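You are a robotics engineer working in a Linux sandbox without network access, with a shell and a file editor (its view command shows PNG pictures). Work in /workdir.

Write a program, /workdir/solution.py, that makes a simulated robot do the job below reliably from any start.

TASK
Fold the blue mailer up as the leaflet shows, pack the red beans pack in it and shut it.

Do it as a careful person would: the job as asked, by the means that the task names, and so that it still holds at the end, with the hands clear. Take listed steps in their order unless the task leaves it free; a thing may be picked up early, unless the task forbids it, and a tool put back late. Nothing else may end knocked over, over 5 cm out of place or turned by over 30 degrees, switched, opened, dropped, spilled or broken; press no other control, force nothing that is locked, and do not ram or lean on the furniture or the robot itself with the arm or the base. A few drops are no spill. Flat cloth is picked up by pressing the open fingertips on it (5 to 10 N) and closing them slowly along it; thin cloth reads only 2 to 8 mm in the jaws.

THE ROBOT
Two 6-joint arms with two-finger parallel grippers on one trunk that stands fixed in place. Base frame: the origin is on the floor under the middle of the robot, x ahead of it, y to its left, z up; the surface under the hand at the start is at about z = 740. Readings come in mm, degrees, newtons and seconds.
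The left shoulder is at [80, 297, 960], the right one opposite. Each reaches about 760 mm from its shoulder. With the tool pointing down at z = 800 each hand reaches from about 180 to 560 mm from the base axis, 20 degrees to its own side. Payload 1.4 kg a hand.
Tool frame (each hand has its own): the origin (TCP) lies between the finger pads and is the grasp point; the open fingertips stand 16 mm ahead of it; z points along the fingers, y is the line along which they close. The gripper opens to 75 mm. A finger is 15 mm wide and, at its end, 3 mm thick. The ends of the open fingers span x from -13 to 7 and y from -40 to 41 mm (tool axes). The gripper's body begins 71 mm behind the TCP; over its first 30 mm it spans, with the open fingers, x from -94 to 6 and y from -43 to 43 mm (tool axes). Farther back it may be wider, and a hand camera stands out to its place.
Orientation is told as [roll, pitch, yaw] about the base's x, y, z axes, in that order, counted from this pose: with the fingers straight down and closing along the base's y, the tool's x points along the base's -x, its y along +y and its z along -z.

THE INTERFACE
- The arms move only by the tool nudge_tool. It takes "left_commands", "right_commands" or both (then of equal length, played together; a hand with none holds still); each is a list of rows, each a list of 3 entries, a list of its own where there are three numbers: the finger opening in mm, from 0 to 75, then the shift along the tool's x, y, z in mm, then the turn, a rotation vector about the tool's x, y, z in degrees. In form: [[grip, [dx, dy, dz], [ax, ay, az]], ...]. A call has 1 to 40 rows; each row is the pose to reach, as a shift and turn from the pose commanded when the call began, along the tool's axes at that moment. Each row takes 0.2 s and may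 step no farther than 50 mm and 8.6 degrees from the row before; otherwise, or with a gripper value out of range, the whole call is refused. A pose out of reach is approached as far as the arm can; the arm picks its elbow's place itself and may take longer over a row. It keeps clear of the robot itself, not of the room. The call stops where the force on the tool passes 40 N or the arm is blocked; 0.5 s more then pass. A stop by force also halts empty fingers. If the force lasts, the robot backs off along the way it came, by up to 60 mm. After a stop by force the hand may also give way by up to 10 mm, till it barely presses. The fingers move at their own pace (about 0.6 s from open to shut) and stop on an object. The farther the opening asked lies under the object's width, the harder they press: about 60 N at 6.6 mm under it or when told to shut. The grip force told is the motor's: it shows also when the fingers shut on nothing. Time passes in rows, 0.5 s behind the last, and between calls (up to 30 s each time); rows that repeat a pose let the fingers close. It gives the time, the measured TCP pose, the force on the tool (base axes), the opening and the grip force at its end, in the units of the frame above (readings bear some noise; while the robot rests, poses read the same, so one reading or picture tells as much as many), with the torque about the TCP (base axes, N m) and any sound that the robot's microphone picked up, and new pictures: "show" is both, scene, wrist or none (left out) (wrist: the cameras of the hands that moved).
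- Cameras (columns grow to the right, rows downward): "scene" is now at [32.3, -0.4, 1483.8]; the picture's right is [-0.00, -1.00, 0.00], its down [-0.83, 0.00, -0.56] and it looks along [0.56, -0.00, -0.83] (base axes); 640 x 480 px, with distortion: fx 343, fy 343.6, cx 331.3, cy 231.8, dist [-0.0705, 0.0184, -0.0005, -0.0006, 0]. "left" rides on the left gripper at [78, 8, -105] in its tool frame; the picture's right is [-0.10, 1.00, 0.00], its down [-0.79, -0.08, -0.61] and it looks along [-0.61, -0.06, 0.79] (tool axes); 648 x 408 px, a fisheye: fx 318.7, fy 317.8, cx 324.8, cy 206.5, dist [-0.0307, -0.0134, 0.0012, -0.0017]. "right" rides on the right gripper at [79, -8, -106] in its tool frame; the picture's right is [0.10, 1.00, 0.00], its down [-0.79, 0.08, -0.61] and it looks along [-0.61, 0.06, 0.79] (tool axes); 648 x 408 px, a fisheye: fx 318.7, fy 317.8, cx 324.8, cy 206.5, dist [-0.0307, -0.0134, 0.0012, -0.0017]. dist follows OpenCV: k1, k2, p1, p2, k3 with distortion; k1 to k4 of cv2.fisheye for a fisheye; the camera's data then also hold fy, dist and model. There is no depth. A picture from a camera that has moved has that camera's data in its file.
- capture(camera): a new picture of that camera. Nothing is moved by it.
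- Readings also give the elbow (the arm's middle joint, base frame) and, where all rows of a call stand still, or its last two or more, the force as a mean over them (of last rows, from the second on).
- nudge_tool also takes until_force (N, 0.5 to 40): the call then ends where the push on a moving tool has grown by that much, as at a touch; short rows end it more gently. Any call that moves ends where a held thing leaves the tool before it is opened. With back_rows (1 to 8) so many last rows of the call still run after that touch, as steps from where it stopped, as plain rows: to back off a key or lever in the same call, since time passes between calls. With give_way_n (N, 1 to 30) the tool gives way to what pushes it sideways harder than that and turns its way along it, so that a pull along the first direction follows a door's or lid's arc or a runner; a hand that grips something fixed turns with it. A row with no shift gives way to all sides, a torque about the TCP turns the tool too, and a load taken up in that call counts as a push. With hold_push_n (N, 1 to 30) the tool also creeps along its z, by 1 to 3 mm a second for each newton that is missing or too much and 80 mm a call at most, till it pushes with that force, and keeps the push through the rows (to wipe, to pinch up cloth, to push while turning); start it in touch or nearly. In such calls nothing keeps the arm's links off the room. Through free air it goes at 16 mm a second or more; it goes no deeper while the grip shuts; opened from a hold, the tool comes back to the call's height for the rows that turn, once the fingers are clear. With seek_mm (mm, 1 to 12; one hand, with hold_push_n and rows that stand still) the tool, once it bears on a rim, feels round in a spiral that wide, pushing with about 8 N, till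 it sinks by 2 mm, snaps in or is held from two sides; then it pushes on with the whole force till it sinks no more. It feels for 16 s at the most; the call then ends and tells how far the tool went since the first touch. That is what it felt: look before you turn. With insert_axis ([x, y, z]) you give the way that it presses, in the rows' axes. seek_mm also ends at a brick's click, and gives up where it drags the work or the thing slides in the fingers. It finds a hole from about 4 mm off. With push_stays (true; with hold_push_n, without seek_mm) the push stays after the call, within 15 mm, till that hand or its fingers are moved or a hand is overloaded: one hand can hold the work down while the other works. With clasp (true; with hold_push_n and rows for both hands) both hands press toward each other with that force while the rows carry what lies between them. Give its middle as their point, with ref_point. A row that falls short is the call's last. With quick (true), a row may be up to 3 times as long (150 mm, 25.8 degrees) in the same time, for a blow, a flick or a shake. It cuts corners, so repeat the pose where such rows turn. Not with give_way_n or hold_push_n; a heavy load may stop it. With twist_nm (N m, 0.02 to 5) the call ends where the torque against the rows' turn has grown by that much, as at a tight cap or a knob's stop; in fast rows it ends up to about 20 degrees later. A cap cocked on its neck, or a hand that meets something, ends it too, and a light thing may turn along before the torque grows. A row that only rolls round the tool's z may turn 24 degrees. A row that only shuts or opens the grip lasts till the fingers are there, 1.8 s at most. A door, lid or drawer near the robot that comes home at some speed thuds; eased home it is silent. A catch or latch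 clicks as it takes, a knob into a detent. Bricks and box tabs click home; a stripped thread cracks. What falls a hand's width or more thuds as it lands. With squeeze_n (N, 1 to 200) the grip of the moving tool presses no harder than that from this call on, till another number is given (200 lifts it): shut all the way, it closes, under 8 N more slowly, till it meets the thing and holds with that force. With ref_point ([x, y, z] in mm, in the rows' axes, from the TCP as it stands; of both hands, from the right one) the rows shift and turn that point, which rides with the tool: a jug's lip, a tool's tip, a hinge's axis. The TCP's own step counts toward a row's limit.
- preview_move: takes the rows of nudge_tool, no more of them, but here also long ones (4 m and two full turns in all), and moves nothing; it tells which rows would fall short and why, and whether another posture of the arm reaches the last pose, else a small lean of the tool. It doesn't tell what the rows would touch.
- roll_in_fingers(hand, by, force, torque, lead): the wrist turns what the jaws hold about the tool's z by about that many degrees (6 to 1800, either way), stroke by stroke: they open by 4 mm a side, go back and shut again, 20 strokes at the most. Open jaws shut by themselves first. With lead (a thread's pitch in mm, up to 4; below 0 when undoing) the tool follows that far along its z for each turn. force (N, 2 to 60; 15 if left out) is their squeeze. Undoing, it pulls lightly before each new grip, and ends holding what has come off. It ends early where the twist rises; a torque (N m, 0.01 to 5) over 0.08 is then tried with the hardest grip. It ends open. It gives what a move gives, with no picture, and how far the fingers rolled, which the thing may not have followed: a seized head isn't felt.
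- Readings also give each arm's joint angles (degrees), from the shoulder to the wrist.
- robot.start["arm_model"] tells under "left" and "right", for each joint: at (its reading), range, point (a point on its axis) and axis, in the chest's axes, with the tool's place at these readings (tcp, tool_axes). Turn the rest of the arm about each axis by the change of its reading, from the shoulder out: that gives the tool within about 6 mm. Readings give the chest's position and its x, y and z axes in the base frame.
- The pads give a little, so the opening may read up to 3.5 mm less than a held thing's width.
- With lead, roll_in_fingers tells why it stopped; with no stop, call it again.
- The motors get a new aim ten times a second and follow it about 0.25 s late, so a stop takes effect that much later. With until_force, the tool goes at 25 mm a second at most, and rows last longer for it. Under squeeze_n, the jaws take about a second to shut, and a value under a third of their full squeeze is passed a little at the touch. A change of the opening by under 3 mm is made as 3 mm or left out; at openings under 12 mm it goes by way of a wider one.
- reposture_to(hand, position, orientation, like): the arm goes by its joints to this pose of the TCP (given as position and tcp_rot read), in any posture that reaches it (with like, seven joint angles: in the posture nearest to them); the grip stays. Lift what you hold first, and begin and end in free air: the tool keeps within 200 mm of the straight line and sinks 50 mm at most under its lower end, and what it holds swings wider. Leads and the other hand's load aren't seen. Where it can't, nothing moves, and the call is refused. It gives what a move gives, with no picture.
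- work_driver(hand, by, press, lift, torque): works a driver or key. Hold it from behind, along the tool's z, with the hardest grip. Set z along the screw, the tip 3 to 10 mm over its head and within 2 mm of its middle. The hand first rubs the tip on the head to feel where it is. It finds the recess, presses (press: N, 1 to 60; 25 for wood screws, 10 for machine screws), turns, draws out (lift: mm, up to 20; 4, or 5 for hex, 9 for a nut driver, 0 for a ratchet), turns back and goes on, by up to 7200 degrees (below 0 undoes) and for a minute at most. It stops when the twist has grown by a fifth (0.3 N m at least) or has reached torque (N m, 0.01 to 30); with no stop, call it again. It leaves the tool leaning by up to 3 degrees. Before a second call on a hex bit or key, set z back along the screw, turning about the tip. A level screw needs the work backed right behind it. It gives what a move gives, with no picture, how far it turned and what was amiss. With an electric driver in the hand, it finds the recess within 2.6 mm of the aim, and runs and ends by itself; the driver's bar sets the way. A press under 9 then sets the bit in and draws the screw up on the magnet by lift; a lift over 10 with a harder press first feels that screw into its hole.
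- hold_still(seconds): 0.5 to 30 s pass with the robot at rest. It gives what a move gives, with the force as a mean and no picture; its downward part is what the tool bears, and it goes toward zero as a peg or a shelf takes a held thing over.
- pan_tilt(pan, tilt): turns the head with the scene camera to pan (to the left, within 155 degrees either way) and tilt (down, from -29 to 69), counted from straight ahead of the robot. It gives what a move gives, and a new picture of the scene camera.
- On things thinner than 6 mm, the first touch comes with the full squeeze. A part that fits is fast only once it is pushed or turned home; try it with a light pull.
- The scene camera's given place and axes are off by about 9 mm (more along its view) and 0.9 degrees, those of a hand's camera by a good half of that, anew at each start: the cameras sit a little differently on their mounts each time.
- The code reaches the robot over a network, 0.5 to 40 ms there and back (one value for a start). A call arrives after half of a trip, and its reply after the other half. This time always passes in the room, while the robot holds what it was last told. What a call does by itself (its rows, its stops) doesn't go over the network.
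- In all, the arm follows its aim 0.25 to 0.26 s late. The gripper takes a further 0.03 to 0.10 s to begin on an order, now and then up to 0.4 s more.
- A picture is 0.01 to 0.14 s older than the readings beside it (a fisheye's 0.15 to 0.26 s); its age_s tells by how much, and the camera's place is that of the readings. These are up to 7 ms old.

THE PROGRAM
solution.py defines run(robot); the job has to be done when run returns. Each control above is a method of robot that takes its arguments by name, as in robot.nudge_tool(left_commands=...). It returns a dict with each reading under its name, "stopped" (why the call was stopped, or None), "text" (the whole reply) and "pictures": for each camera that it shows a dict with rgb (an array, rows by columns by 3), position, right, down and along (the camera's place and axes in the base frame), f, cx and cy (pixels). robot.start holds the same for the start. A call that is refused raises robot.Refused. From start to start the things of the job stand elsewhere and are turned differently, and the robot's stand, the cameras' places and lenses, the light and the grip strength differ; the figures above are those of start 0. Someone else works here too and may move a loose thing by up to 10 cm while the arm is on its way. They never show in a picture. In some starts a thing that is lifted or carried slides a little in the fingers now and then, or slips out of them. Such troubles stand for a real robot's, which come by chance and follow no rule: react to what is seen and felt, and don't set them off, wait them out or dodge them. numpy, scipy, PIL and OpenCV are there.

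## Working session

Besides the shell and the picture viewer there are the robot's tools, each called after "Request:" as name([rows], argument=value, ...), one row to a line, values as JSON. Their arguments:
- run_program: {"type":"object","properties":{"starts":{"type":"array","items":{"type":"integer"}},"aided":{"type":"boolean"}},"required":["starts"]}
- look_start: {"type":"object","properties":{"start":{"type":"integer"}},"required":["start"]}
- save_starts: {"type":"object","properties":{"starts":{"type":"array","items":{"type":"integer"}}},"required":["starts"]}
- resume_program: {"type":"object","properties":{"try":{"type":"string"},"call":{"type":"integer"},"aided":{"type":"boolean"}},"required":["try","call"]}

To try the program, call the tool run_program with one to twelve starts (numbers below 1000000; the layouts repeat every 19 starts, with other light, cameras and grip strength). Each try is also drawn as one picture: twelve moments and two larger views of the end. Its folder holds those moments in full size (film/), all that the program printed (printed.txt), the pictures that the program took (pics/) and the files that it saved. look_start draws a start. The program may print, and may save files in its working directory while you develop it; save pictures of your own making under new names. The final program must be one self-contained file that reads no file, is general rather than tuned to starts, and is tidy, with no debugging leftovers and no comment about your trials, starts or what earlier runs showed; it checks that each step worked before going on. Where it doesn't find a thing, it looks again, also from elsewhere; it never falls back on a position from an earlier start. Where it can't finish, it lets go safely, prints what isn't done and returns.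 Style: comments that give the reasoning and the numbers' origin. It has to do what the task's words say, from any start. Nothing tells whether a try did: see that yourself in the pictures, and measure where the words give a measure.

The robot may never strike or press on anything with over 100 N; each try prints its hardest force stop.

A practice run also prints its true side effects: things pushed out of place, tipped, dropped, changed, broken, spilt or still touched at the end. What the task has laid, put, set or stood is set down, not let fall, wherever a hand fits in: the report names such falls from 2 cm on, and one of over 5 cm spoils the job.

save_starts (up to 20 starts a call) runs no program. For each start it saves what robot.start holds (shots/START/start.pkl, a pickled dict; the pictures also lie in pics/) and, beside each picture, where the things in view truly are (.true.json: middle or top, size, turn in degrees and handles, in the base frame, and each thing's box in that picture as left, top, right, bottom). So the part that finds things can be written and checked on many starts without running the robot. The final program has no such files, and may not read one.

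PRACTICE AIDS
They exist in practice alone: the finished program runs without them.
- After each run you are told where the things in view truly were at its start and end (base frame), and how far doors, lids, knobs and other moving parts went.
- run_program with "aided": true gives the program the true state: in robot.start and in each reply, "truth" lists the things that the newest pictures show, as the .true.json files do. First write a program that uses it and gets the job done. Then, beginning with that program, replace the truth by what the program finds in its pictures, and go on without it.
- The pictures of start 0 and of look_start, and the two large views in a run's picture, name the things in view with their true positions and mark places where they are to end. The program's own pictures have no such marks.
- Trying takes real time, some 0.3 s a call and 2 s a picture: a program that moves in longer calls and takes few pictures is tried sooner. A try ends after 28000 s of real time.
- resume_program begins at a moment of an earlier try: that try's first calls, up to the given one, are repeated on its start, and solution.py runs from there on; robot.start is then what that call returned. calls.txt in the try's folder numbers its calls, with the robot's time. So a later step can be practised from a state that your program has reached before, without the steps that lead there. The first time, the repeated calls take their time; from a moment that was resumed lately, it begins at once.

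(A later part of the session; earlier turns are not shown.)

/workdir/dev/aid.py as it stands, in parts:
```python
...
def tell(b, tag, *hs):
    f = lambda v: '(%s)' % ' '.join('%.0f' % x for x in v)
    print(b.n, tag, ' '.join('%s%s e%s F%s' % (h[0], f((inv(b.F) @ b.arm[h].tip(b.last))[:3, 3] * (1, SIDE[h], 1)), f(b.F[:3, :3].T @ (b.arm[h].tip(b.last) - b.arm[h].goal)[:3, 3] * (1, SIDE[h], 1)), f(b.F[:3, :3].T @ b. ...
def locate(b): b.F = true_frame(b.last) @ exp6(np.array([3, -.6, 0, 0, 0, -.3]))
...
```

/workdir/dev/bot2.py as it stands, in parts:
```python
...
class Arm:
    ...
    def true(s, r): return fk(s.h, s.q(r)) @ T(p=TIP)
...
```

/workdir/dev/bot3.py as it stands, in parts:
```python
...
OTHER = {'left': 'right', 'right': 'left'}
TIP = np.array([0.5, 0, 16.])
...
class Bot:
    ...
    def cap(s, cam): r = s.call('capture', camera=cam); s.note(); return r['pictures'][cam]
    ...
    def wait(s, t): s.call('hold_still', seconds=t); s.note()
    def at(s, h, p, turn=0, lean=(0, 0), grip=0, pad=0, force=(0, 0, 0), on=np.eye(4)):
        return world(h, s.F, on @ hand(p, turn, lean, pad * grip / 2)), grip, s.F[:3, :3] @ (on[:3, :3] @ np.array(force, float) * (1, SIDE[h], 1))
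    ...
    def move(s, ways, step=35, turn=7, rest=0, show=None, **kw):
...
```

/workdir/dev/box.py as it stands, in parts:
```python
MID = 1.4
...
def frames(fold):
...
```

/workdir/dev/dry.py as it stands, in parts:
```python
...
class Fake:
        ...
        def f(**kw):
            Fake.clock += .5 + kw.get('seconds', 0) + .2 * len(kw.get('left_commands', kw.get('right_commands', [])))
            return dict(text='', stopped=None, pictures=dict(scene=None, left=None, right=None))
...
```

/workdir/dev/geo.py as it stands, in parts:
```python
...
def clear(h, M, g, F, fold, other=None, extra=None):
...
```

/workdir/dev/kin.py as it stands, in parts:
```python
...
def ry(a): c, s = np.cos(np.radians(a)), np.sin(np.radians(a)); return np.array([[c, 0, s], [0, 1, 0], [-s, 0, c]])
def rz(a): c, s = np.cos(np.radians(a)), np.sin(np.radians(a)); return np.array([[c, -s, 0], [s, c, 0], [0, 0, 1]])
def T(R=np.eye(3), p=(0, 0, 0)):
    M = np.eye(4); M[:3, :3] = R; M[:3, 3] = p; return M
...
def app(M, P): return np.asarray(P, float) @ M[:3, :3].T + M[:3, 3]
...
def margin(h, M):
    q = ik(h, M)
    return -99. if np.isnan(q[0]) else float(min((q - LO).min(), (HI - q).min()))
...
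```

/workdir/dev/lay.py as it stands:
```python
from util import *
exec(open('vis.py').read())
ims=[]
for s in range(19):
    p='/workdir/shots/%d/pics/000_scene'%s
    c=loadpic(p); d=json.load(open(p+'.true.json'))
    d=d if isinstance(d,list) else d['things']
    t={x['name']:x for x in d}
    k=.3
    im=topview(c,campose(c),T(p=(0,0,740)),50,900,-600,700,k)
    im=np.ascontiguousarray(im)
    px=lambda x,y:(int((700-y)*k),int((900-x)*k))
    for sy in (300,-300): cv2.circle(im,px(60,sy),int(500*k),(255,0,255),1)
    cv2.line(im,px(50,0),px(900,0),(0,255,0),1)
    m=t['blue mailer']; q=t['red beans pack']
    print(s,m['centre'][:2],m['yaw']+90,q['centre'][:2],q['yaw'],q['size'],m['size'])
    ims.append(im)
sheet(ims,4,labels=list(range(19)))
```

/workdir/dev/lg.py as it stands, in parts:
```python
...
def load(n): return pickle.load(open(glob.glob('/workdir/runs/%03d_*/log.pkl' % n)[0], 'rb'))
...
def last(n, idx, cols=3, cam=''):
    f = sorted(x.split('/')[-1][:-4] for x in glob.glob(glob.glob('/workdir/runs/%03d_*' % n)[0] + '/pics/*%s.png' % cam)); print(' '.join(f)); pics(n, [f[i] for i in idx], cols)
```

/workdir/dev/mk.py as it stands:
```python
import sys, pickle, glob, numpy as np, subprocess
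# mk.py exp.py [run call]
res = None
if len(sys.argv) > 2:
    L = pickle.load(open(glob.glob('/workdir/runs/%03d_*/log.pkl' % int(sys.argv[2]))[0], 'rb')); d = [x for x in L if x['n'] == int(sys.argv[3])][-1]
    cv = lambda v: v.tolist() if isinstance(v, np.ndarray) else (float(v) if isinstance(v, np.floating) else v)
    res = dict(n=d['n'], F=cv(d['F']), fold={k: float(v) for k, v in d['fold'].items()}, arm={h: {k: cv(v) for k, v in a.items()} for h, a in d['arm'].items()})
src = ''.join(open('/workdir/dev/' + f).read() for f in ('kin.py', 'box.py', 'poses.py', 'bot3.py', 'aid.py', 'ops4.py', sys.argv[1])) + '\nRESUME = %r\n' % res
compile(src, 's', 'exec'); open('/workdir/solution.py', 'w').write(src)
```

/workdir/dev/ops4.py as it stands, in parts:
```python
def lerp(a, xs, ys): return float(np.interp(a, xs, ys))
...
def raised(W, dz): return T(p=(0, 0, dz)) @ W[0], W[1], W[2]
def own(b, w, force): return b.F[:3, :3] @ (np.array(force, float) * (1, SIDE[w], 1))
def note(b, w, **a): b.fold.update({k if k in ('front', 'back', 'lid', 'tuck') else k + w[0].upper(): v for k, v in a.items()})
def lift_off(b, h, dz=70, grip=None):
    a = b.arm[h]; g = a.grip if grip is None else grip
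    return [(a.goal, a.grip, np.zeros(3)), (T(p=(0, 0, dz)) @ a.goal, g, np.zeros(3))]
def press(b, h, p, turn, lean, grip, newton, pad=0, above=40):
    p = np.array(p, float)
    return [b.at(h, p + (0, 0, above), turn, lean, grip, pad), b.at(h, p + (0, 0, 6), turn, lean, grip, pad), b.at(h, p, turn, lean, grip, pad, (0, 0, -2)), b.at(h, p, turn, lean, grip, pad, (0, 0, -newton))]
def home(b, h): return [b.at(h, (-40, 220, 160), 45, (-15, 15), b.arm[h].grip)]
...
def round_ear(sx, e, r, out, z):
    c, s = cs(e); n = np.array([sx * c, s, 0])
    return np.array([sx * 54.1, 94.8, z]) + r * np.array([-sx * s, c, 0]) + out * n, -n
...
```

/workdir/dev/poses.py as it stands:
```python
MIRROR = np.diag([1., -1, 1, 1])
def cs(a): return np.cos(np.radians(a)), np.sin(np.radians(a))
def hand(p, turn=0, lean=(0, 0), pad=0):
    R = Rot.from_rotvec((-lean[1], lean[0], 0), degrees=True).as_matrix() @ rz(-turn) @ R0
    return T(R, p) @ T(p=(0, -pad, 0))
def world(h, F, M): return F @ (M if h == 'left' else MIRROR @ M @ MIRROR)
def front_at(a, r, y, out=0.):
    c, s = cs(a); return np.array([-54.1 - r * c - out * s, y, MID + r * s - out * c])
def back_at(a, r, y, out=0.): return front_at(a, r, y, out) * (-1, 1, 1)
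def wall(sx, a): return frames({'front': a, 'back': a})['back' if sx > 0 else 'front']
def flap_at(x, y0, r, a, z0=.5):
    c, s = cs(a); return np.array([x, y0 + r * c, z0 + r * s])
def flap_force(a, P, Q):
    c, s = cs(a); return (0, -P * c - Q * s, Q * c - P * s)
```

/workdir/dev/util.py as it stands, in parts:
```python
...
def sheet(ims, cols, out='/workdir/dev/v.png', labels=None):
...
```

View /workdir/dev/leaf.png

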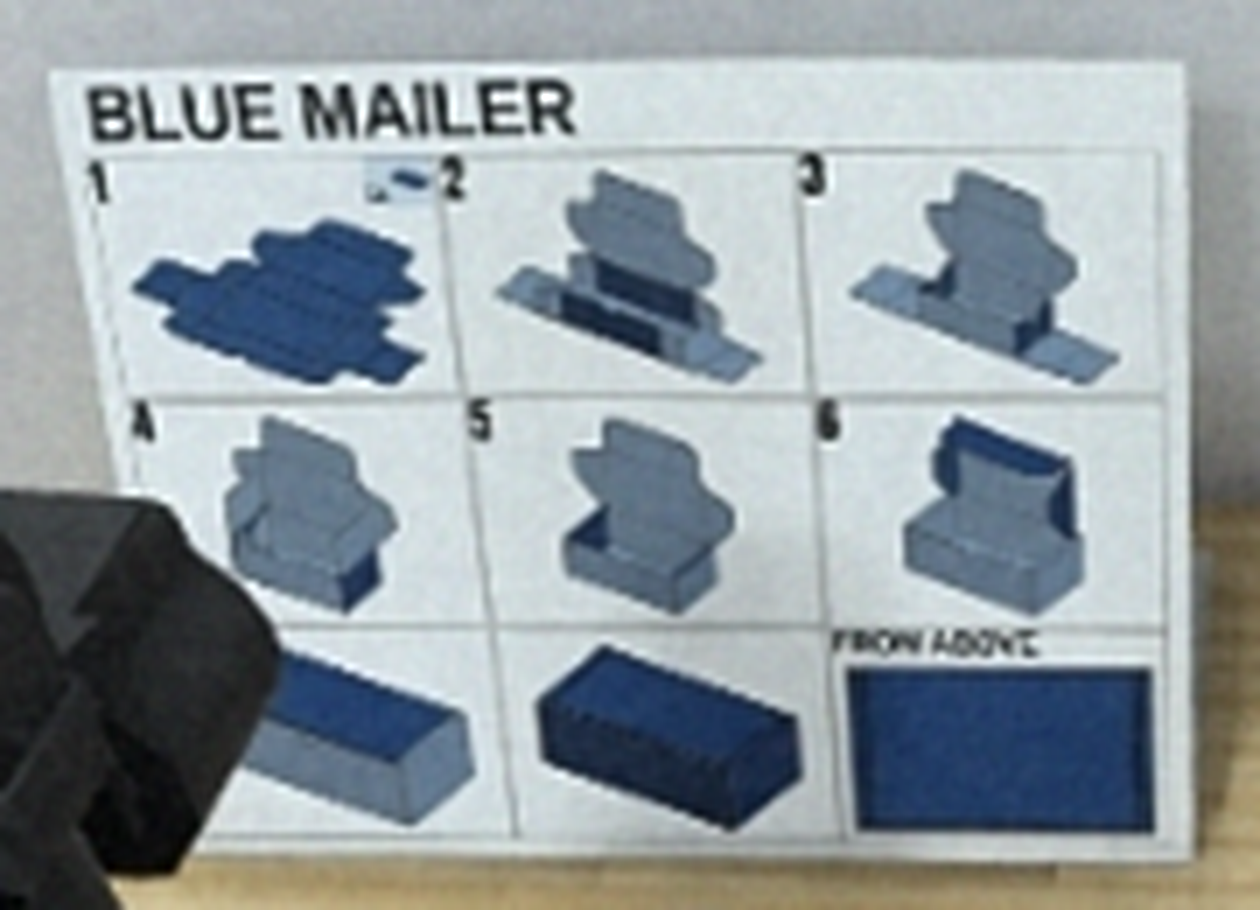

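```bash
cd /workdir/dev; cat >> ops4.py <<'E'
def pack_in(b, P, w='right'):
    F = b.F; b.tag = 'take'; grab = lambda z, g, f=0, x=0: b.at(w, (x, -4, z), 90, (0, 8), g, 0, (0, 0, f))
    b.F = P; b.move({w: [grab(130, 75), grab(60, 75)]}, show='wrist'); b.move({w: [grab(10, 75)]}); b.move({w: [grab(10, 0)]}, rest=5, squeeze_n=12); tell(b, 'gripped', w); print(b.last[w + '_opening'], b.last[w + '_finger_force'])
    b.move({w: [grab(20, 0, 2.5), grab(100, 0, 2.5)]}, show='wrist'); tell(b, 'lifted', w); b.F = F; b.tag = 'carry'
    b.move({w: [b.at(w, (-25, 110, 105), 90, (0, 8), 0, 0, (0, 0, 2.5)), grab(100, 0, 2.5, -8)]}, show='both'); tell(b, 'over', w); b.tag = 'put'
    b.move({w: [grab(50, 0, 2.5, -3), grab(16, 0, 2.5, -3), grab(12, 0, -1, -3)]}, step=20, rest=1); tell(b, 'down', w)
    b.move({w: [grab(13, 66, 0, -3)]}, rest=3); b.move({w: [grab(60, 66, 0, -3), grab(100, 66, 0, -10)] + home(b, w)}, show='scene'); tell(b, 'put', w)
def lid_hold(b, h, g, out=0, down=0):
    c, s = cs(45); return b.at(h, (55.5, 42 + out * s, 150 + out * c), 90, (0, 45), g, 0, (0, 0, -down))
def wing_pusher(b, w, e, k=1.):
    E = (-20, 20, 55, 75, 95, 125, 160); f = lambda *v: lerp(e, E, v)
    p, n = round_ear(1, e, f(38, 38, 40, 42, 42, 40, 40), f(7, 7, 7, 7, 6, 5, 3), f(112, 112, 114, 116, 118, 118, 118))
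    return b.at(w, p + (1.4, -8, 0), f(-15, -15, -5, 45, 90, 90, 90), (f(-2, -12, -27, -33, -24, -21, -23), f(50, 50, 48, 46, 48, 50, 50)), force=k * f(0, 4, 2.6, 2, 1.8, 1.8, 1.8) * n)
def wing(b, w):
    h = OTHER[w]; b.tag = 'hold lid ' + w
    b.move({h: [lid_hold(b, h, 40, 110), lid_hold(b, h, 40)], w: [b.at(w, (70, 215, 150), 0, (-2, 45)), wing_pusher(b, w, -25)]})
    b.move({h: [lid_hold(b, h, 0)]}, rest=4, squeeze_n=45); b.move({h: [lid_hold(b, h, 0, 0, 8)]}, show='scene'); tell(b, 'pinched', h)
    for A in ((-5, 10, 25, 40), (55, 65, 75, 85, 95), (110, 125, 140, 152)):
        note(b, w, wing=A[-1]); b.tag = 'wing%d %s' % (A[-1], w)
        b.move({w: [wing_pusher(b, w, e) for e in A]}, show='scene'); tell(b, 'wing', w, h)
    b.wait(5); b.tag = 'wing out ' + w
    b.move({w: [wing_pusher(b, w, e, k) for e, k in ((135, .6), (115, .3), (95, 0), (80, 0))]}, show='scene'); tell(b, 'free', w); note(b, w, wing=87); b.tag = 'wing away ' + w
    b.move({h: [lid_hold(b, h, 0), lid_hold(b, h, 40)]}, rest=2)
    b.move({h: [lid_hold(b, h, 40, 110), b.at(h, (20, 200, 220), 60, (-10, 30), 40)], w: [b.at(w, (10, 180, 160), 70, (-10, 35)), b.at(w, (20, 210, 200), 60, (-10, 30))]}, show='scene'); tell(b, 'free', w)
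def on_lid(a, t=0): return frames({'back': 90, 'lid': a, 'tuck': t})['tuck']
def tuck_held(b, w, a, t, g=0, down=0, r=27, y=30):
    return b.at(w, (0, 0, 0), 90, (0, 40), g, on=on_lid(a, t) @ T(ry(90), (221 + r, y, MID)))[0], g, np.array([0, 0, -down])
def tuck(b, w):
    b.tag = 'tuck'
    b.move({w: [tuck_held(b, w, -1, 0, 40, r=90, y=85), tuck_held(b, w, -1, 0, 40)]}); b.move({w: [tuck_held(b, w, -1, 0)]}, rest=4, squeeze_n=50); tell(b, 'pinched', w)
    for A in (((0, 0), (3, 12), (5, 25), (5, 45)), ((3, 70), (0, 90), (-6, 110), (-12, 128))):
        note(b, w, lid=A[-1][0], tuck=A[-1][1]); b.tag = 'tuck%d' % A[-1][1]
        b.move({w: [tuck_held(b, w, a, t, 0, 8) for a, t in A]}, show='scene'); tell(b, 'tuck', w)
    b.wait(10); note(b, w, lid=0, tuck=75); b.tag = 'tuck back'
    b.move({w: [tuck_held(b, w, a, t, 0, d) for a, t, d in ((-6, 110, 6), (0, 90, 3), (0, 75, 0))]}); b.move({w: [tuck_held(b, w, 0, 75, 30)]}, rest=2)
    b.move({w: [tuck_held(b, w, 0, 75, 30, r=75, y=70)]}, show='scene'); tell(b, 'free', w)
E
cat > e28.py <<'E'
def work(b):
    locate(b)
    pack_in(b, T(rz(-21), (412, -306, 740)))
    if 'DRY' not in globals(): locate(b)
    note(b, 'left', front=89, back=89); wing(b, 'left'); wing(b, 'right'); tuck(b, 'left')
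E
python3 mk.py e28.py 60 139; python3 dry.py 373 55
```

```text
75.0 0.0
TROUBLE out of reach left [400.3  84.8 910.9] [ 38.   35.4 165.2 -90.3  88.1 -84.1]
real 0
sim time 68
take r n14 J32: j5/tuck -12@8, base/lid -6@8, base/wingL -5@8, base/tuck -1@5, base/back -1@8, base/front 0@8, fing/front 1@8
carry r n12 J23: 
put r n18 J24: j5/tuck -1@5, base/lid 2@6, base/front 2@6, base/wingL 2@6, fing/front 3@6
hold lid left r n16 J31: base/tuck -4@13, fing/tuck -4@13, tip/tuck -3@13, fing/lid -3@13, tip/lid -3@13, plate/tuck 5@12
hold lid left l n13 J16: 
wing40 left l n5 J38: tip/wingL 0@4, fing/wingL 3@4
wing95 left l n16 J28: tip/wingL 1@15
wing152 left l n4 J32: tip/wingL 1@3
wing out left l n8 J29: 
wing away left r n12 J31: base/tuck -4@0, fing/tuck -4@0, tip/tuck -3@0, fing/lid -3@0, tip/lid -3@0, plate/tuck 5@0
wing away left l n9 J28: 
hold lid right l n17 J18: base/tuck -4@14, fing/tuck -4@14, tip/tuck -3@14, fing/lid -3@14, tip/lid -3@14, plate/tuck 5@13
hold lid right r n14 J31: 
wing40 right r n5 J41: tip/wingR -0@4, fing/wingR 3@4
wing95 right r n16 J35: tip/wingR 1@15
wing152 right r n4 J40: tip/wingR 1@3
wing out right r n8 J36: 
wing away right l n12 J18: base/tuck -4@0, fing/tuck -4@0, tip/tuck -3@0, fing/lid -3@0, tip/lid -3@0, plate/tuck 5@0
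wing away right r n9 J37: 
tuck l n9 J13: fing/tuck -2@8, tip/tuck -2@8
tuck45 l n11 J26: fing/tuck -5@9, tip/tuck -5@9
tuck128 l n5 J1: 
```

```bash
cd /workdir/dev; cat > t.py <<'E'
from plan import *
for xc,yc in ((373,55),(385,30),(360,70)):
  F=T(p=(xc,yc,740))
  for h in ('left','right'):
    for ly,y in ((30,30),(40,30),(50,35),(60,45),(70,50)):
        out=[]
        for a,t in ((0,0),(5,45),(0,90),(-6,110),(-12,128),(-15,140)):
            fold={'front':90,'back':90,'lid':a,'tuck':t,**{k+s:v for s in 'LR' for k,v in dict(wing=87,fear=90,bear=90,outer=90,top=80,inner=100).items()}}
            M=world(h,F,frames(fold)['tuck']@T(ry(90),(221+27,y,MID))@hand((0,0,0),90,(0,ly)))
            c=clear(h,M,3,F,fold); v=min((v,k) for k,v in c.items() if k[1]!='tuck')
            out.append('%d/%d%s'%(margin(h,M@T(p=-TIP)),v[0],v[1][0][:2]+v[1][1][:2] if v[0]<8 else ''))
        print(xc,yc,h,ly,' '.join(out))
E
python3 t.py
```

```text
373 55 left 30 27/16 30/16 -25/16 -48/-8j5be -57/-2plfr -61/-31j5ta
373 55 left 40 34/15 26/15 -28/15 -49/-2j5be -57/-7plfr -60/-25mofr
373 55 left 50 40/15 23/15 -29/7bawi -48/-1bawi -56/-7bawi -59/-11moou
373 55 left 60 29/15 22/15 -27/3fiwi -45/-5bawi -53/-12bawi -57/-15plin
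373 55 left 70 18/15 23/15 -22/2fiwi -38/-8fiwi -47/-8fiwi -52/-8fiwi
373 55 right 30 27/17 48/17 -5/17 -28/4j5be -39/-2plfr -44/-32j5ta
373 55 right 40 39/15 41/15 -9/15 -29/10 -39/-7plfr -43/-25mofr
373 55 right 50 46/15 35/15 -12/7bawi -29/-1bawi -38/-7bawi -42/-11moou
373 55 right 60 36/15 31/15 -14/3fiwi -28/-5bawi -36/-12bawi -40/-15plin
373 55 right 70 27/15 30/15 -12/2fiwi -24/-8fiwi -31/-8fiwi -34/-7fiwi
385 30 left 30 26/16 35/16 -18/16 -41/3j5be -51/-2plfr -55/-31j5ta
385 30 left 40 34/15 30/15 -21/15 -42/9 -51/-7plfr -54/-25mofr
385 30 left 50 41/15 27/15 -23/7bawi -41/-1bawi -49/-7bawi -53/-11moou
385 30 left 60 30/15 25/15 -22/3fiwi -38/-5bawi -46/-12bawi -50/-15plin
385 30 left 70 20/15 26/15 -17/2fiwi -32/-8fiwi -40/-8fiwi -45/-8fiwi
385 30 right 30 25/17 45/17 -8/17 -30/11 -41/-2plfr -46/-32j5ta
385 30 right 40 37/15 39/15 -11/15 -31/11 -41/-7plfr -45/-25mofr
385 30 right 50 44/15 34/15 -14/7bawi -31/-1bawi -40/-7bawi -44/-11moou
385 30 right 60 34/15 30/15 -15/3fiwi -30/-5bawi -38/-12bawi -41/-15plin
385 30 right 70 24/15 30/15 -13/2fiwi -25/-8fiwi -32/-8fiwi -36/-7fiwi
360 70 left 30 28/16 26/16 -31/16 -54/-19j5be -63/-3j5be -66/-31j5ta
360 70 left 40 34/15 22/15 -35/15 -55/-13j5be -62/-7plfr -65/-25mofr
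360 70 left 50 39/15 19/15 -36/7bawi -54/-3j5be -61/-7bawi -64/-11moou
360 70 left 60 28/15 19/15 -32/3fiwi -51/-5bawi -58/-12bawi -62/-15plin
360 70 left 70 18/15 21/15 -26/2fiwi -44/-8fiwi -53/-8fiwi -58/-8fiwi
360 70 right 30 28/17 49/17 -4/17 -27/-2j5be -38/-2plfr -44/-33j5ta
360 70 right 40 42/15 42/15 -8/15 -28/3j5be -38/-7plfr -43/-25mofr
360 70 right 50 47/15 36/15 -11/7bawi -29/-1bawi -38/-7bawi -42/-11moou
360 70 right 60 38/15 31/15 -14/3fiwi -28/-5bawi -36/-12bawi -40/-15plin
360 70 right 70 29/15 29/15 -13/2fiwi -24/-8fiwi -31/-8fiwi -34/-7fiwi
```

```bash
cd /workdir/dev; python3 - <<'E'
s=open('ops4.py').read()
s=s[:s.index('def tuck(b, w):')]
s=s.replace("b.move({w: [grab(10, 75)]}); b.move({w: [grab(10, 0)]}","b.move({w: [grab(16, 75)]}); b.move({w: [grab(16, 0)]}").replace("[grab(20, 0, 2.5), grab(100","[grab(26, 0, 2.5), grab(100").replace("grab(16, 0, 2.5, -3), grab(12, 0, -1, -3)","grab(23, 0, 2.5, -3), grab(18, 0, -1, -3)").replace("grab(13, 66, 0, -3)","grab(19, 64, 0, -3)").replace("grab(60, 66, 0, -3), grab(100, 66, 0, -10)","grab(60, 64, 0, -3), grab(100, 64, 0, -10)")
s+='''def ridge_hold(b, h): return press(b, h, (0, 96.5, 67), 0, (-15, 48), 0, 14, above=35)
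def tuck(b, w):
    b.tag = 'tuck'; h = OTHER[w]
    b.move({w: [tuck_held(b, w, -1, 0, 40, r=90, y=85), tuck_held(b, w, -1, 0, 40)], h: [b.at(h, (0, 170, 140), 10, (-15, 40))] + ridge_hold(b, h)}); b.move({w: [tuck_held(b, w, -1, 0)]}, rest=4, squeeze_n=50); tell(b, 'pinched', w, h)
    for A in (((0, 0), (0, 12), (0, 25), (0, 45)), ((-6, 65), (-14, 82), (-22, 97))):
        note(b, w, lid=A[-1][0], tuck=A[-1][1]); b.tag = 'tuck%d' % A[-1][1]
        b.move({w: [tuck_held(b, w, a, t, 0, 3) for a, t in A]}, show='scene'); tell(b, 'tuck', w, h)
    b.wait(8); note(b, w, lid=0, tuck=52); b.tag = 'tuck back'
    b.move({w: [tuck_held(b, w, a, t, 0, d) for a, t, d in ((-14, 82, 3), (-6, 65, 1), (0, 52, 0))]}); b.move({w: [tuck_held(b, w, 0, 52, 30)]}, rest=2)
    b.move({w: [tuck_held(b, w, 0, 52, 30, r=75, y=70)]}, show='scene'); tell(b, 'free', w)
def astride(b, w, A, B, force=(0, 0, 0), y=0, ly=25):
    """jaws with the far pad's tip at A and the near one at B, both (x, z)"""
    A, B = np.array(A, float), np.array(B, float); d = A - B; m = (A + B) / 2; t = np.degrees(np.arctan2(-d[1], d[0]))
    return b.at(w, (0, 0, 0), 90, (0, ly), on=T(ry(t), (m[0], y, m[1])))[0], np.linalg.norm(d), own(b, w, force)
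def corner(b, w, a, t, r, s, k=1., off=0):
    M = on_lid(a, t); L = frames({'back': 90, 'lid': a})['lid']; B = app(M, (221 + r, 0, -1 - off)); A = app(L, (221 - s, 0, -1 - off))
    return astride(b, w, A[[0, 2]], B[[0, 2]], k * (M[:3, 2] * lerp(t, (55, 75), (0, 2.8)) + L[:3, 2] * lerp(a, (5, 20, 40, 70), (0, 3, 2, 2.5))))
def close(b, w):
    h = OTHER[w]; b.tag = 'corner'
    b.move({w: [astride(b, w, (62, 225), (15, 225)), corner(b, w, 0, 50, 42, -32, 0, 4)]})
    for A in (((3, 60, 42, -22), (5, 75, 41, -10), (6, 92, 39, 3), (8, 112, 36, 12)), ((20, 113, 34, 16), (32, 113, 33, 20), (44, 113, 32, 24)), ((54, 113, 31, 26), (62, 112, 30, 26), (68, 108, 29, 26))):
        note(b, w, lid=A[-1][0], tuck=A[-1][1]); b.tag = 'corner%d' % A[-1][0]
        b.move({w: [corner(b, w, *p) for p in A]}, show='both'); tell(b, 'corner', w, h)
    note(b, w, lid=90, tuck=92); b.tag = 'shut'; b.clicks = 0
    def top(a, f, s=26): A = app(frames({'back': 90, 'lid': a})['lid'], (221 - s, 0, -1))[[0, 2]]; return astride(b, w, A, A - 52 * np.array(cs(lerp(a, (68, 85), (18, 0)))), (0, 0, -f))
    b.move({w: [top(68, 2)]}, rest=2, show='scene'); tell(b, 'open', w)
    b.move({w: [top(76, 3), top(84, 4), top(90, 5)]}, rest=1, show='scene'); tell(b, 'down', w)
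    b.move({w: [top(91, 14)]}, rest=3, show='scene'); tell(b, 'pressed', w); b.wait(10)
    b.move({w: [top(91, 0), raised(top(90, 0), 60)]}, show='scene'); tell(b, 'free', w); b.tag = 'home'
    b.move({w: home(b, w), h: lift_off(b, h) + home(b, h)}, show='scene'); tell(b, 'home', w); b.wait(10); b.cap('scene'); tell(b, 'end', w)
'''
open('ops4.py','w').write(s)
E
sed -i "s/wing(b, 'left'); wing(b, 'right'); tuck(b, 'left')/wing(b, 'right'); wing(b, 'left'); tuck(b, 'right'); close(b, 'right')/" e28.py
python3 mk.py e28.py 60 139; python3 dry.py 373 55 | grep -vE '^wing|^hold lid|^take'
```

```text
75.0 0.0
real 0
sim time 121
carry r n12 J23: 
put r n18 J24: j5/tuck -1@6, base/lid 3@6, base/wingL 4@6
tuck r n17 J20: fing/tuck -2@16, tip/tuck -2@16
tuck l n16 J30: tip/topL -1@12, tip/outerL -1@12, tip/innerL 2@12, tip/wingL 4@10
tuck45 r n8 J39: fing/tuck -5@6, tip/tuck -5@6
tuck97 r n5 J22: tip/tuck -3@3, fing/tuck -2@4
tuck back r n8 J28: base/tuck -11@0, fing/tuck -8@2, tip/tuck -4@2, tip/lid -1@0
corner r n9 J10: tip/tuck 0@8
corner8 r n4 J24: tip/lid -2@3, tip/tuck -2@3, fing/tuck 5@3, fing/lid 5@3
corner44 r n3 J52: tip/lid -2@2, tip/tuck -1@1, fing/lid 4@2
corner68 r n3 J53: tip/tuck -3@0, tip/lid -0@2
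shut r n17 J48: tip/lid -1@10
home r n18 J47: 
home l n18 J42: tip/topL -1@0, tip/outerL -1@0, tip/innerL 2@0, tip/lid 5@0, tip/wingL 5@0
```

Request:
resume_program(try="060_start18", call=139, aided=true)

```text
start 18: the program ran to its end; ended at 453 s after 48 calls; force stops 0; side effects: none; picture: runs/061_start18/film.png
truly, at the start (base frame, mm): blue mailer middle [321.0, 96.0, 741.0], turned -74.0 degrees; red beans pack middle [412.0, -306.0, 758.0], turned -111.0 degrees; blue mailer inside top [325.0, 97.0, 743.0], turned -74.0 degrees; carrying knob middle [332.0, -491.0, 755.0], turned -90.0 degrees; blue mailer left outer wall middle [287.0, 221.0, 741.0], turned to -0.0 degrees (shut 90.0, open 0.0); toothpick cup middle [352.0, -571.0, 774.0], turned -90.0 degrees; blue mailer front wall middle [239.0, 73.0, 741.0], turned to 0.0 degrees (shut 90.0, open 0.0); blue mailer left front ear middle [209.0, 188.0, 741.0], turned to -0.0 degrees (shut 90.0, open 0.0); blue mailer back wall middle [404.0, 119.0, 741.0], turned to -0.0 degrees (shut 90.0, open 0.0); blue mailer left back ear middle [371.0, 233.0, 741.0], turned to 0.0 degrees (shut 90.0, open 0.0); blue mailer left wall top middle [277.0, 255.0, 741.0], turned to 0.0 degrees (shut 90.0, open 0.0); cayenne shaker middle [422.0, -501.0, 774.0], turned -90.0 degrees; blue mailer left inner wall middle [268.0, 288.0, 741.0], turned to 0.0 degrees (shut 90.0, open 0.0); blue mailer right outer wall middle [356.0, -29.0, 741.0], turned to -0.0 degrees (shut 90.0, open 0.0); blue mailer lid middle [485.0, 141.0, 741.0], turned to -0.0 degrees (shut 90.0, open 0.0); blue mailer left lid wing middle [455.0, 247.0, 741.0], turned to 0.0 degrees (shut 90.0, open 0.0)
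truly, at the end (base frame, mm): blue mailer middle [376.0, 52.0, 741.0], turned -91.0 degrees; blue mailer left wall top middle [378.0, 147.0, 805.0], turned to 80.6 degrees (shut 90.0, open 0.0); blue mailer right wall top middle [373.0, -44.0, 805.0], turned to 78.9 degrees (shut 90.0, open 0.0); blue mailer left front ear middle [348.0, 147.0, 772.0], turned to 89.5 degrees (shut 90.0, open 0.0); blue mailer right outer wall middle [373.0, -47.0, 773.0], turned to 89.7 degrees (shut 90.0, open 0.0); blue mailer left outer wall middle [378.0, 150.0, 773.0], turned to 89.6 degrees (shut 90.0, open 0.0); blue mailer right inner wall middle [373.0, -40.0, 775.0], turned to 100.3 degrees (shut 90.0, open 0.0); blue mailer left inner wall middle [378.0, 143.0, 775.0], turned to 98.7 degrees (shut 90.0, open 0.0); blue mailer left lid wing middle [379.0, 138.0, 779.0], turned to 92.4 degrees (shut 90.0, open 0.0); blue mailer lid middle [376.0, 52.0, 802.0], turned to 91.5 degrees (shut 90.0, open 0.0); blue mailer front wall middle [321.0, 53.0, 773.0], turned to 89.3 degrees (shut 90.0, open 0.0); blue mailer tuck flap middle [324.0, 53.0, 772.0], turned to 88.1 degrees (shut 90.0, open 0.0); blue mailer back wall middle [429.0, 50.0, 773.0], turned to 91.0 degrees (shut 90.0, open 0.0); carrying knob middle [332.0, -491.0, 755.0], turned -90.0 degrees; cayenne shaker middle [422.0, -501.0, 774.0], turned -90.0 degrees; toothpick cup middle [352.0, -571.0, 774.0], turned -90.0 degrees
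truly, parts that move: blue mailer left outer wall turns from 90 (shut) to 0 (open) degrees: -0 at the start, -0 to 90.4 on the way, 89.6 at the end; blue mailer front wall turns from 90 (shut) to 0 (open) degrees: 0 at the start, 0 to 89.5 on the way, 89.3 at the end; blue mailer left front ear turns from 90 (shut) to 0 (open) degrees: -0 at the start, -0 to 90 on the way, 89.5 at the end; blue mailer back wall turns from 90 (shut) to 0 (open) degrees: -0 at the start, -0 to 91.2 on the way, 91 at the end; blue mailer left back ear turns from 90 (shut) to 0 (open) degrees: 0 at the start, 0 to 89.5 on the way, 89.5 at the end; blue mailer left wall top turns from 90 (shut) to 0 (open) degrees: 0 at the start, 0 to 80.8 on the way, 80.6 at the end; blue mailer left inner wall turns from 90 (shut) to 0 (open) degrees: 0 at the start, 0 to 98.7 on the way, 98.7 at the end; blue mailer right outer wall turns from 90 (shut) to 0 (open) degrees: -0 at the start, -0 to 90.4 on the way, 89.7 at the end
142 gripped r(-2 -2 14) e(-2 2 -2) F(1 -0 2) | M(373 55 741)1 t0 fw=89 lfe=90 liw=98 low=90 lwt=81 l=-2 riw=100 row=90 rwt=79 tf=-1 
55.5 8.5
143 lifted r(-1 -2 100) e(-1 2 -0) F(0 0 -4) | 
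144 over r(-8 -4 102) e(-0 0 2) F(-5 7 -4) | bw=89 
145 down r(-2 -7 23) e(1 -3 5) F(-0 -0 5) | M(377 53 741)-1 t0 l=-5 
147 put r(-40 220 159) e(0 0 -1) F(4 -1 2) | M(378 52 741)-2 t0 l=-1 
150 pinched l(55 44 144) e(-1 2 -6) F(1 1 9) | M(376 51 741)-1 t0 
151 wing r(32 118 114) e(-3 -3 1) F(5 1 -0) l(54 43 144) e(-2 1 -6) F(-1 1 8) | M(375 51 741)-1 t0 bw=90 rlw=41 
152 wing r(15 89 120) e(2 -0 2) F(-3 3 -2) l(54 43 144) e(-2 1 -6) F(-2 1 8) | rlw=94 
153 wing r(36 54 118) e(2 1 -0) F(-5 5 -0) l(54 43 144) e(-2 1 -6) F(-0 0 7) | rlw=158 
155 free r(14 102 115) e(-1 1 -1) F(1 -2 -2) | rlw=92 
157 free r(19 210 198) e(-1 0 -2) F(-4 0 -3) | 
160 pinched r(53 44 144) e(-3 2 -6) F(-0 0 9) | M(376 52 741)-2 t0 
161 wing l(36 118 114) e(0 -3 1) F(5 2 -1) r(52 44 144) e(-3 2 -6) F(0 2 10) | M(375 52 741)-1 t0 llw=35 
162 wing l(14 89 119) e(1 0 1) F(-1 2 -3) r(52 44 144) e(-4 2 -6) F(-0 1 9) | llw=95 
163 wing l(35 56 116) e(1 2 -2) F(-6 2 -1) r(52 44 144) e(-3 2 -6) F(-0 1 9) | M(375 52 742)-1 t0 llw=158 
165 free l(13 101 115) e(-2 0 -1) F(1 -1 2) | M(376 52 741)-1 t0 llw=92 
167 free l(19 210 198) e(-1 -0 -2) F(-4 -1 -1) | 
169 pinched r(55 32 191) e(-1 2 -4) F(1 1 2) l(-6 98 64) e(-6 1 -3) F(-2 1 17) | tf=0 
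170 tuck r(31 33 186) e(-4 3 -1) F(-2 1 5) l(-6 98 64) e(-6 1 -3) F(-2 2 17) | l=3 tf=40 
171 tuck r(67 34 169) e(0 4 1) F(-1 3 6) l(-6 98 64) e(-6 1 -3) F(-1 1 16) | M(376 52 742)-1 t0 bw=85 l=-14 tf=94 
175 free r(-4 69 215) e(1 -1 1) F(3 -3 0) | M(376 52 741)-1 t0 bw=89 l=1 tf=52 
177 corner r(24 1 156) e(-2 1 2) F(3 -2 5) l(-6 98 64) e(-6 1 -3) F(-0 1 17) | bw=90 l=8 rbe=90 tf=112 
178 corner r(-9 0 126) e(7 0 9) F(0 -2 5) l(-5 98 64) e(-5 1 -3) F(-1 2 16) | l=33 rfe=90 tf=125 
179 corner r(-25 2 92) e(7 2 7) F(-2 -0 6) l(-5 98 64) e(-5 1 -3) F(-0 1 17) | l=60 tf=127 
180 open r(-35 -0 91) e(7 -0 3) F(-1 3 1) | l=62 tf=106 
181 down r(-44 1 65) e(6 1 -2) F(-2 4 5) | l=91 tf=88 
182 pressed r(-45 2 63) e(5 2 -2) F(-3 2 14) | 
184 free r(-48 1 126) e(2 1 -1) F(1 -1 -1) | 
185 home r(-42 222 159) e(-2 2 -1) F(2 -0 0) | 
187 end r(-42 222 159) e(-2 2 -1) F(3 -1 0) | 
real 289
```

View /workdir/runs/061_start18/film.png

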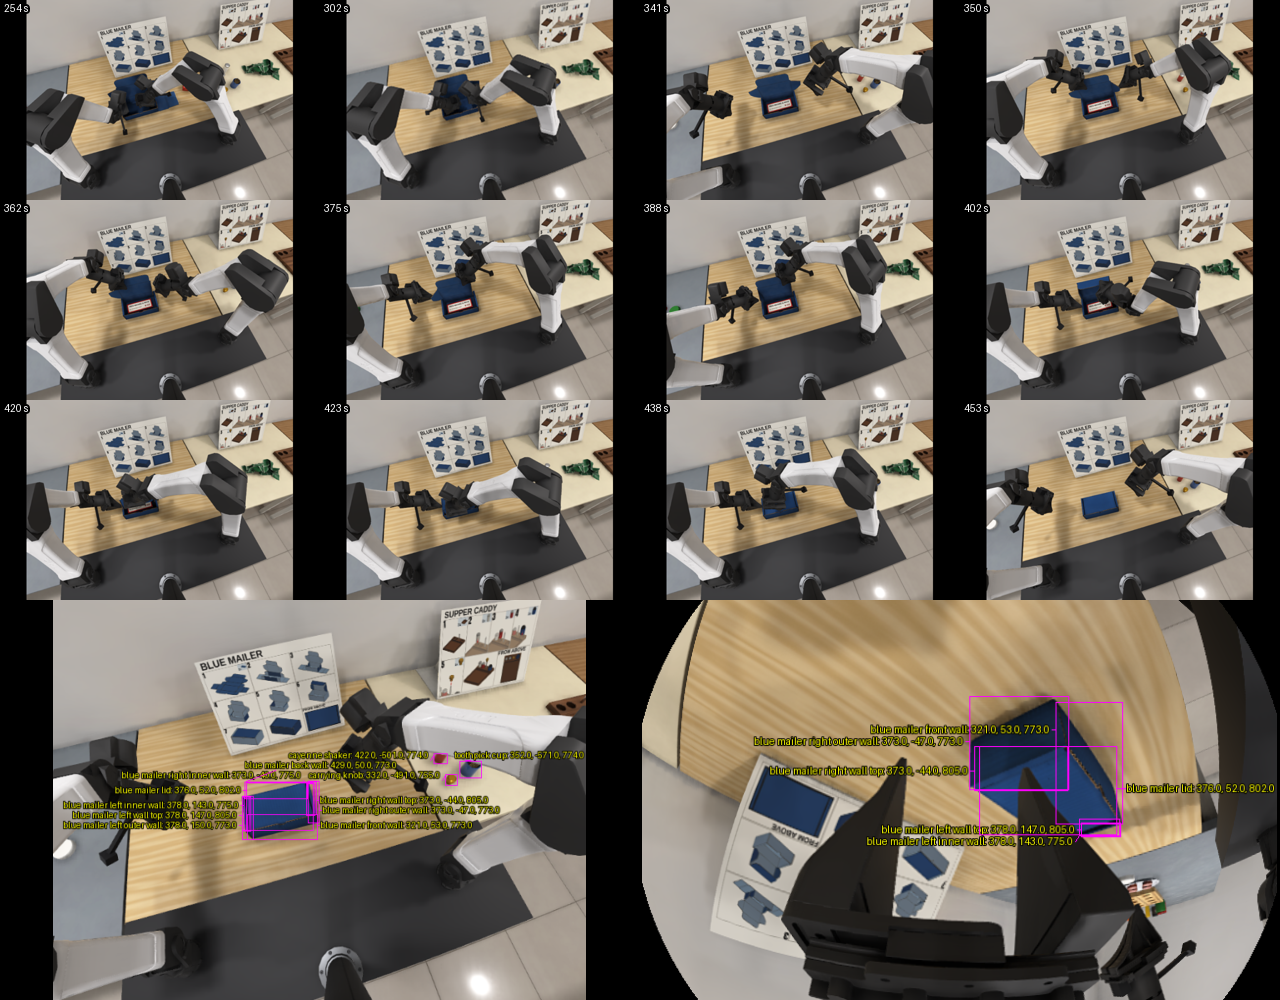

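```bash
cd /workdir/dev; cp ops4.py ops4_ok.py
```

```text
(no output)
```

```bash
cd /workdir/dev; cat util.py; python3 - <<'E'
from util import *
for s in range(19):
    p='/workdir/shots/%d/pics/000_scene'%s
    d=json.load(open(p+'.true.json')); d=d if isinstance(d,list) else d['things']
    r=pickle.load(open('/workdir/shots/%d/start.pkl'%s,'rb'))
    print(s,r['head pan, tilt'],r['left_position'],r['right_position'],[(x['name'][:8],*[int(v) for v in x['centre'][:2]]) for x in d if 'mailer' not in x['name'] and 'pack' not in x['name']][:3])
E
python3 lay.py >/dev/null
```

```text
import sys, json, pickle, glob; sys.path.insert(0, '/workdir/dev')
from kin import *
from PIL import Image
def loadpic(p):
    c = json.load(open(p + '.json')); c['rgb'] = np.array(Image.open(p + '.png').convert('RGB')); return c
def topview(c, C, F, x0, x1, y0, y1, k=2, z=0):
    xs = np.arange(x1, x0, -1 / k); ys = np.arange(y1, y0, -1 / k)
    X, Y = np.meshgrid(xs, ys, indexing='ij'); uv = project(c, C, app(F, np.stack([X, Y, 0 * X + z], -1))).astype(np.float32)
    return cv2.remap(c['rgb'], uv[..., 0], uv[..., 1], cv2.INTER_CUBIC)
def sheet(ims, cols, out='/workdir/dev/v.png', labels=None):
    h = max(i.shape[0] for i in ims); w = max(i.shape[1] for i in ims); n = (len(ims) + cols - 1) // cols
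    W = np.zeros((h * n, w * cols, 3), np.uint8)
    for i, im in enumerate(ims):
        im = np.ascontiguousarray(im).copy()
        if labels: cv2.putText(im, str(labels[i]), (3, 14), 0, .5, (255, 0, 255), 1, cv2.LINE_AA)
        W[h * (i // cols):h * (i // cols) + im.shape[0], w * (i % cols):w * (i % cols) + im.shape[1]] = im
    Image.fromarray(W).save(out)
0 [-0.2, 56.0] [303.4, 253.7, 951.5] [305.3, -380.3, 949.5] [('carrying', 382, -341), ('toothpic', 402, -421), ('cayenne ', 472, -351)]
1 [-9.8, 66.2] [315.0, 106.9, 952.2] [346.1, -189.0, 952.0] []
2 [7.2, 57.8] [354.5, 315.8, 951.1] [300.2, -400.0, 997.7] [('toothpic', 352, -421), ('carrying', 332, -341), ('cayenne ', 422, -351)]
3 [21.9, 68.4] [353.7, 273.8, 951.6] [359.7, -471.7, 951.1] [('toothpic', 402, -421), ('carrying', 382, -341), ('cayenne ', 472, -351)]
4 [2.0, 64.6] [297.9, 260.7, 997.0] [270.0, 3.5, 952.2] []
5 [10.6, 63.2] [280.4, 276.6, 1020.8] [300.6, -396.9, 947.9] [('toothpic', 402, -421), ('carrying', 382, -341), ('cayenne ', 472, -351)]
6 [-7.6, 61.9] [374.7, 227.8, 951.8] [293.6, -418.4, 985.3] [('carrying', 382, -391), ('toothpic', 402, -471), ('cayenne ', 472, -401)]
7 [14.4, 64.0] [283.8, 331.8, 974.9] [308.9, -373.9, 949.3] [('toothpic', 452, -371), ('carrying', 432, -291), ('cayenne ', 522, -301)]
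8 [21.6, 64.3] [229.5, 321.7, 996.4] [314.6, -354.1, 949.1] [('toothpic', 352, -371), ('carrying', 332, -291), ('cayenne ', 422, -301)]
9 [8.6, 66.3] [315.5, 236.4, 951.9] [286.4, -430.6, 950.9] [('toothpic', 302, -471), ('carrying', 282, -391), ('cayenne ', 372, -401)]
10 [-4.6, 58.4] [298.9, 255.1, 980.4] [269.8, -30.3, 952.6] []
11 [3.5, 57.9] [287.3, 167.7, 981.7] [363.6, -467.3, 951.9] [('toothpic', 352, -471), ('cayenne ', 422, -401), ('carrying', 332, -391)]
12 [1.6, 60.9] [284.7, 175.8, 1004.4] [286.7, -429.9, 1009.7] [('toothpic', 402, -421), ('carrying', 382, -341), ('cayenne ', 472, -351)]
13 [-6.4, 65.8] [327.5, 219.1, 993.9] [320.1, -91.8, 952.4] []
14 [4.9, 61.2] [293.2, 401.8, 951.5] [313.8, -359.8, 949.7] [('toothpic', 352, -371), ('carrying', 332, -291), ('cayenne ', 422, -301)]
15 [15.8, 53.2] [357.6, 169.1, 953.4] [283.0, -434.6, 977.4] [('toothpic', 452, -421), ('carrying', 432, -341), ('cayenne ', 522, -351)]
16 [13.2, 62.4] [323.9, 345.6, 951.3] [270.6, 28.1, 974.4] []
17 [23.3, 66.7] [288.6, 269.8, 1022.0] [296.8, -408.6, 948.4] [('toothpic', 402, -421), ('carrying', 382, -341), ('cayenne ', 472, -351)]
18 [-16.7, 62.1] [301.2, 144.5, 995.3] [262.6, -467.6, 1003.4] [('carrying', 332, -491), ('toothpic', 352, -571), ('cayenne ', 422, -501)]
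```

View /workdir/dev/v.png

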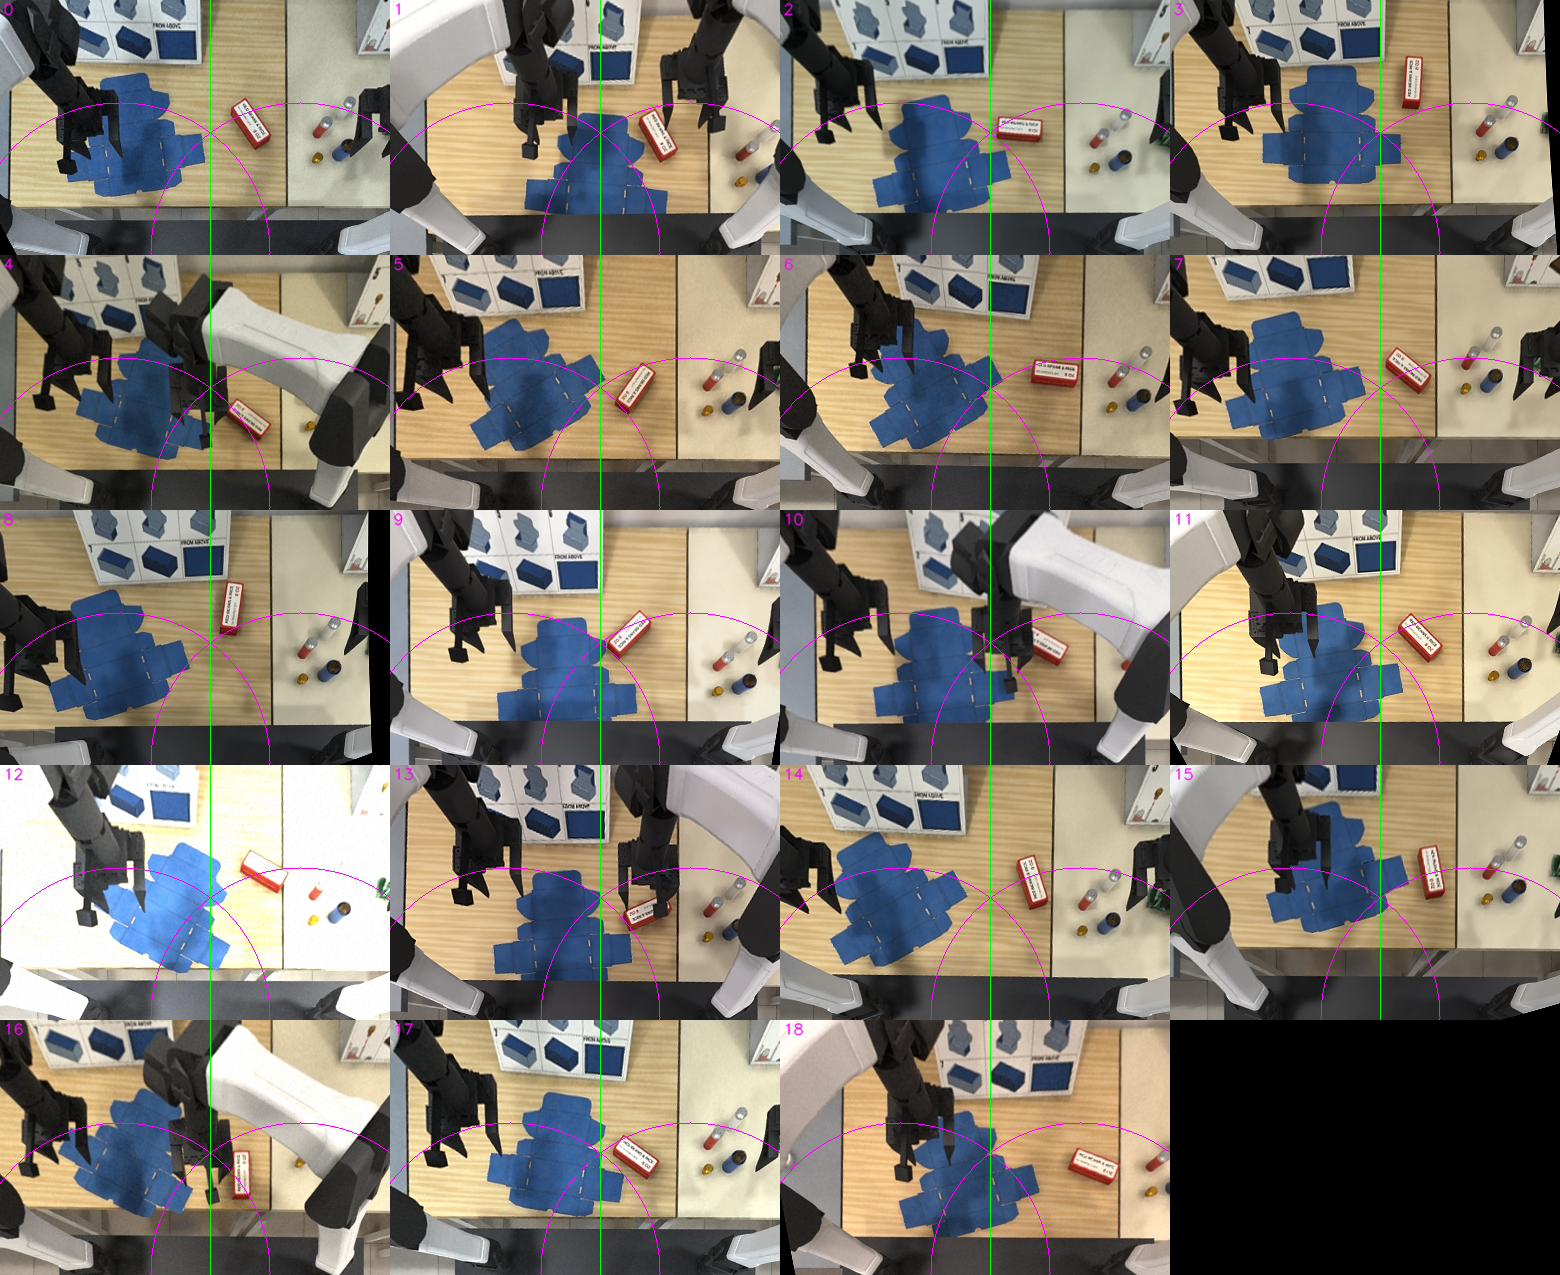

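```bash
cd /workdir/dev
ls ../runs/061_start18/pics | tail -30 | tr '\n' ' '; python3 - <<'E'
from util import *
def crop(p,y0,y1,x0,x1,k,flip=True):
    im=np.array(Image.open(p).convert('RGB')); im=im[::-1,::-1] if flip else im
    return cv2.resize(np.ascontiguousarray(im[y0:y1,x0:x1]),None,fx=k,fy=k,interpolation=cv2.INTER_CUBIC)
f=sorted(glob.glob('/workdir/runs/003_start18/pics/*left.png'))
sheet([crop('/workdir/runs/057_start18/pics/147_right.png',110,360,20,400,2),crop(f[3],100,350,130,510,2),crop('/workdir/runs/057_start18/pics/141_scene.png',170,295,180,370,4,False),crop(f[12],100,350,130,510,2)],2)
E
```

```text
208_scene.json 208_scene.png 209_scene.json 209_scene.png 213_scene.json 213_scene.png 215_right.json 215_right.png 215_scene.json 215_scene.png 216_right.json 216_right.png 216_scene.json 216_scene.png 217_right.json 217_right.png 217_scene.json 217_scene.png 218_scene.json 218_scene.png 219_scene.json 219_scene.png 220_scene.json 220_scene.png 222_scene.json 222_scene.png 223_scene.json 223_scene.png 225_scene.json 225_scene.png 
```

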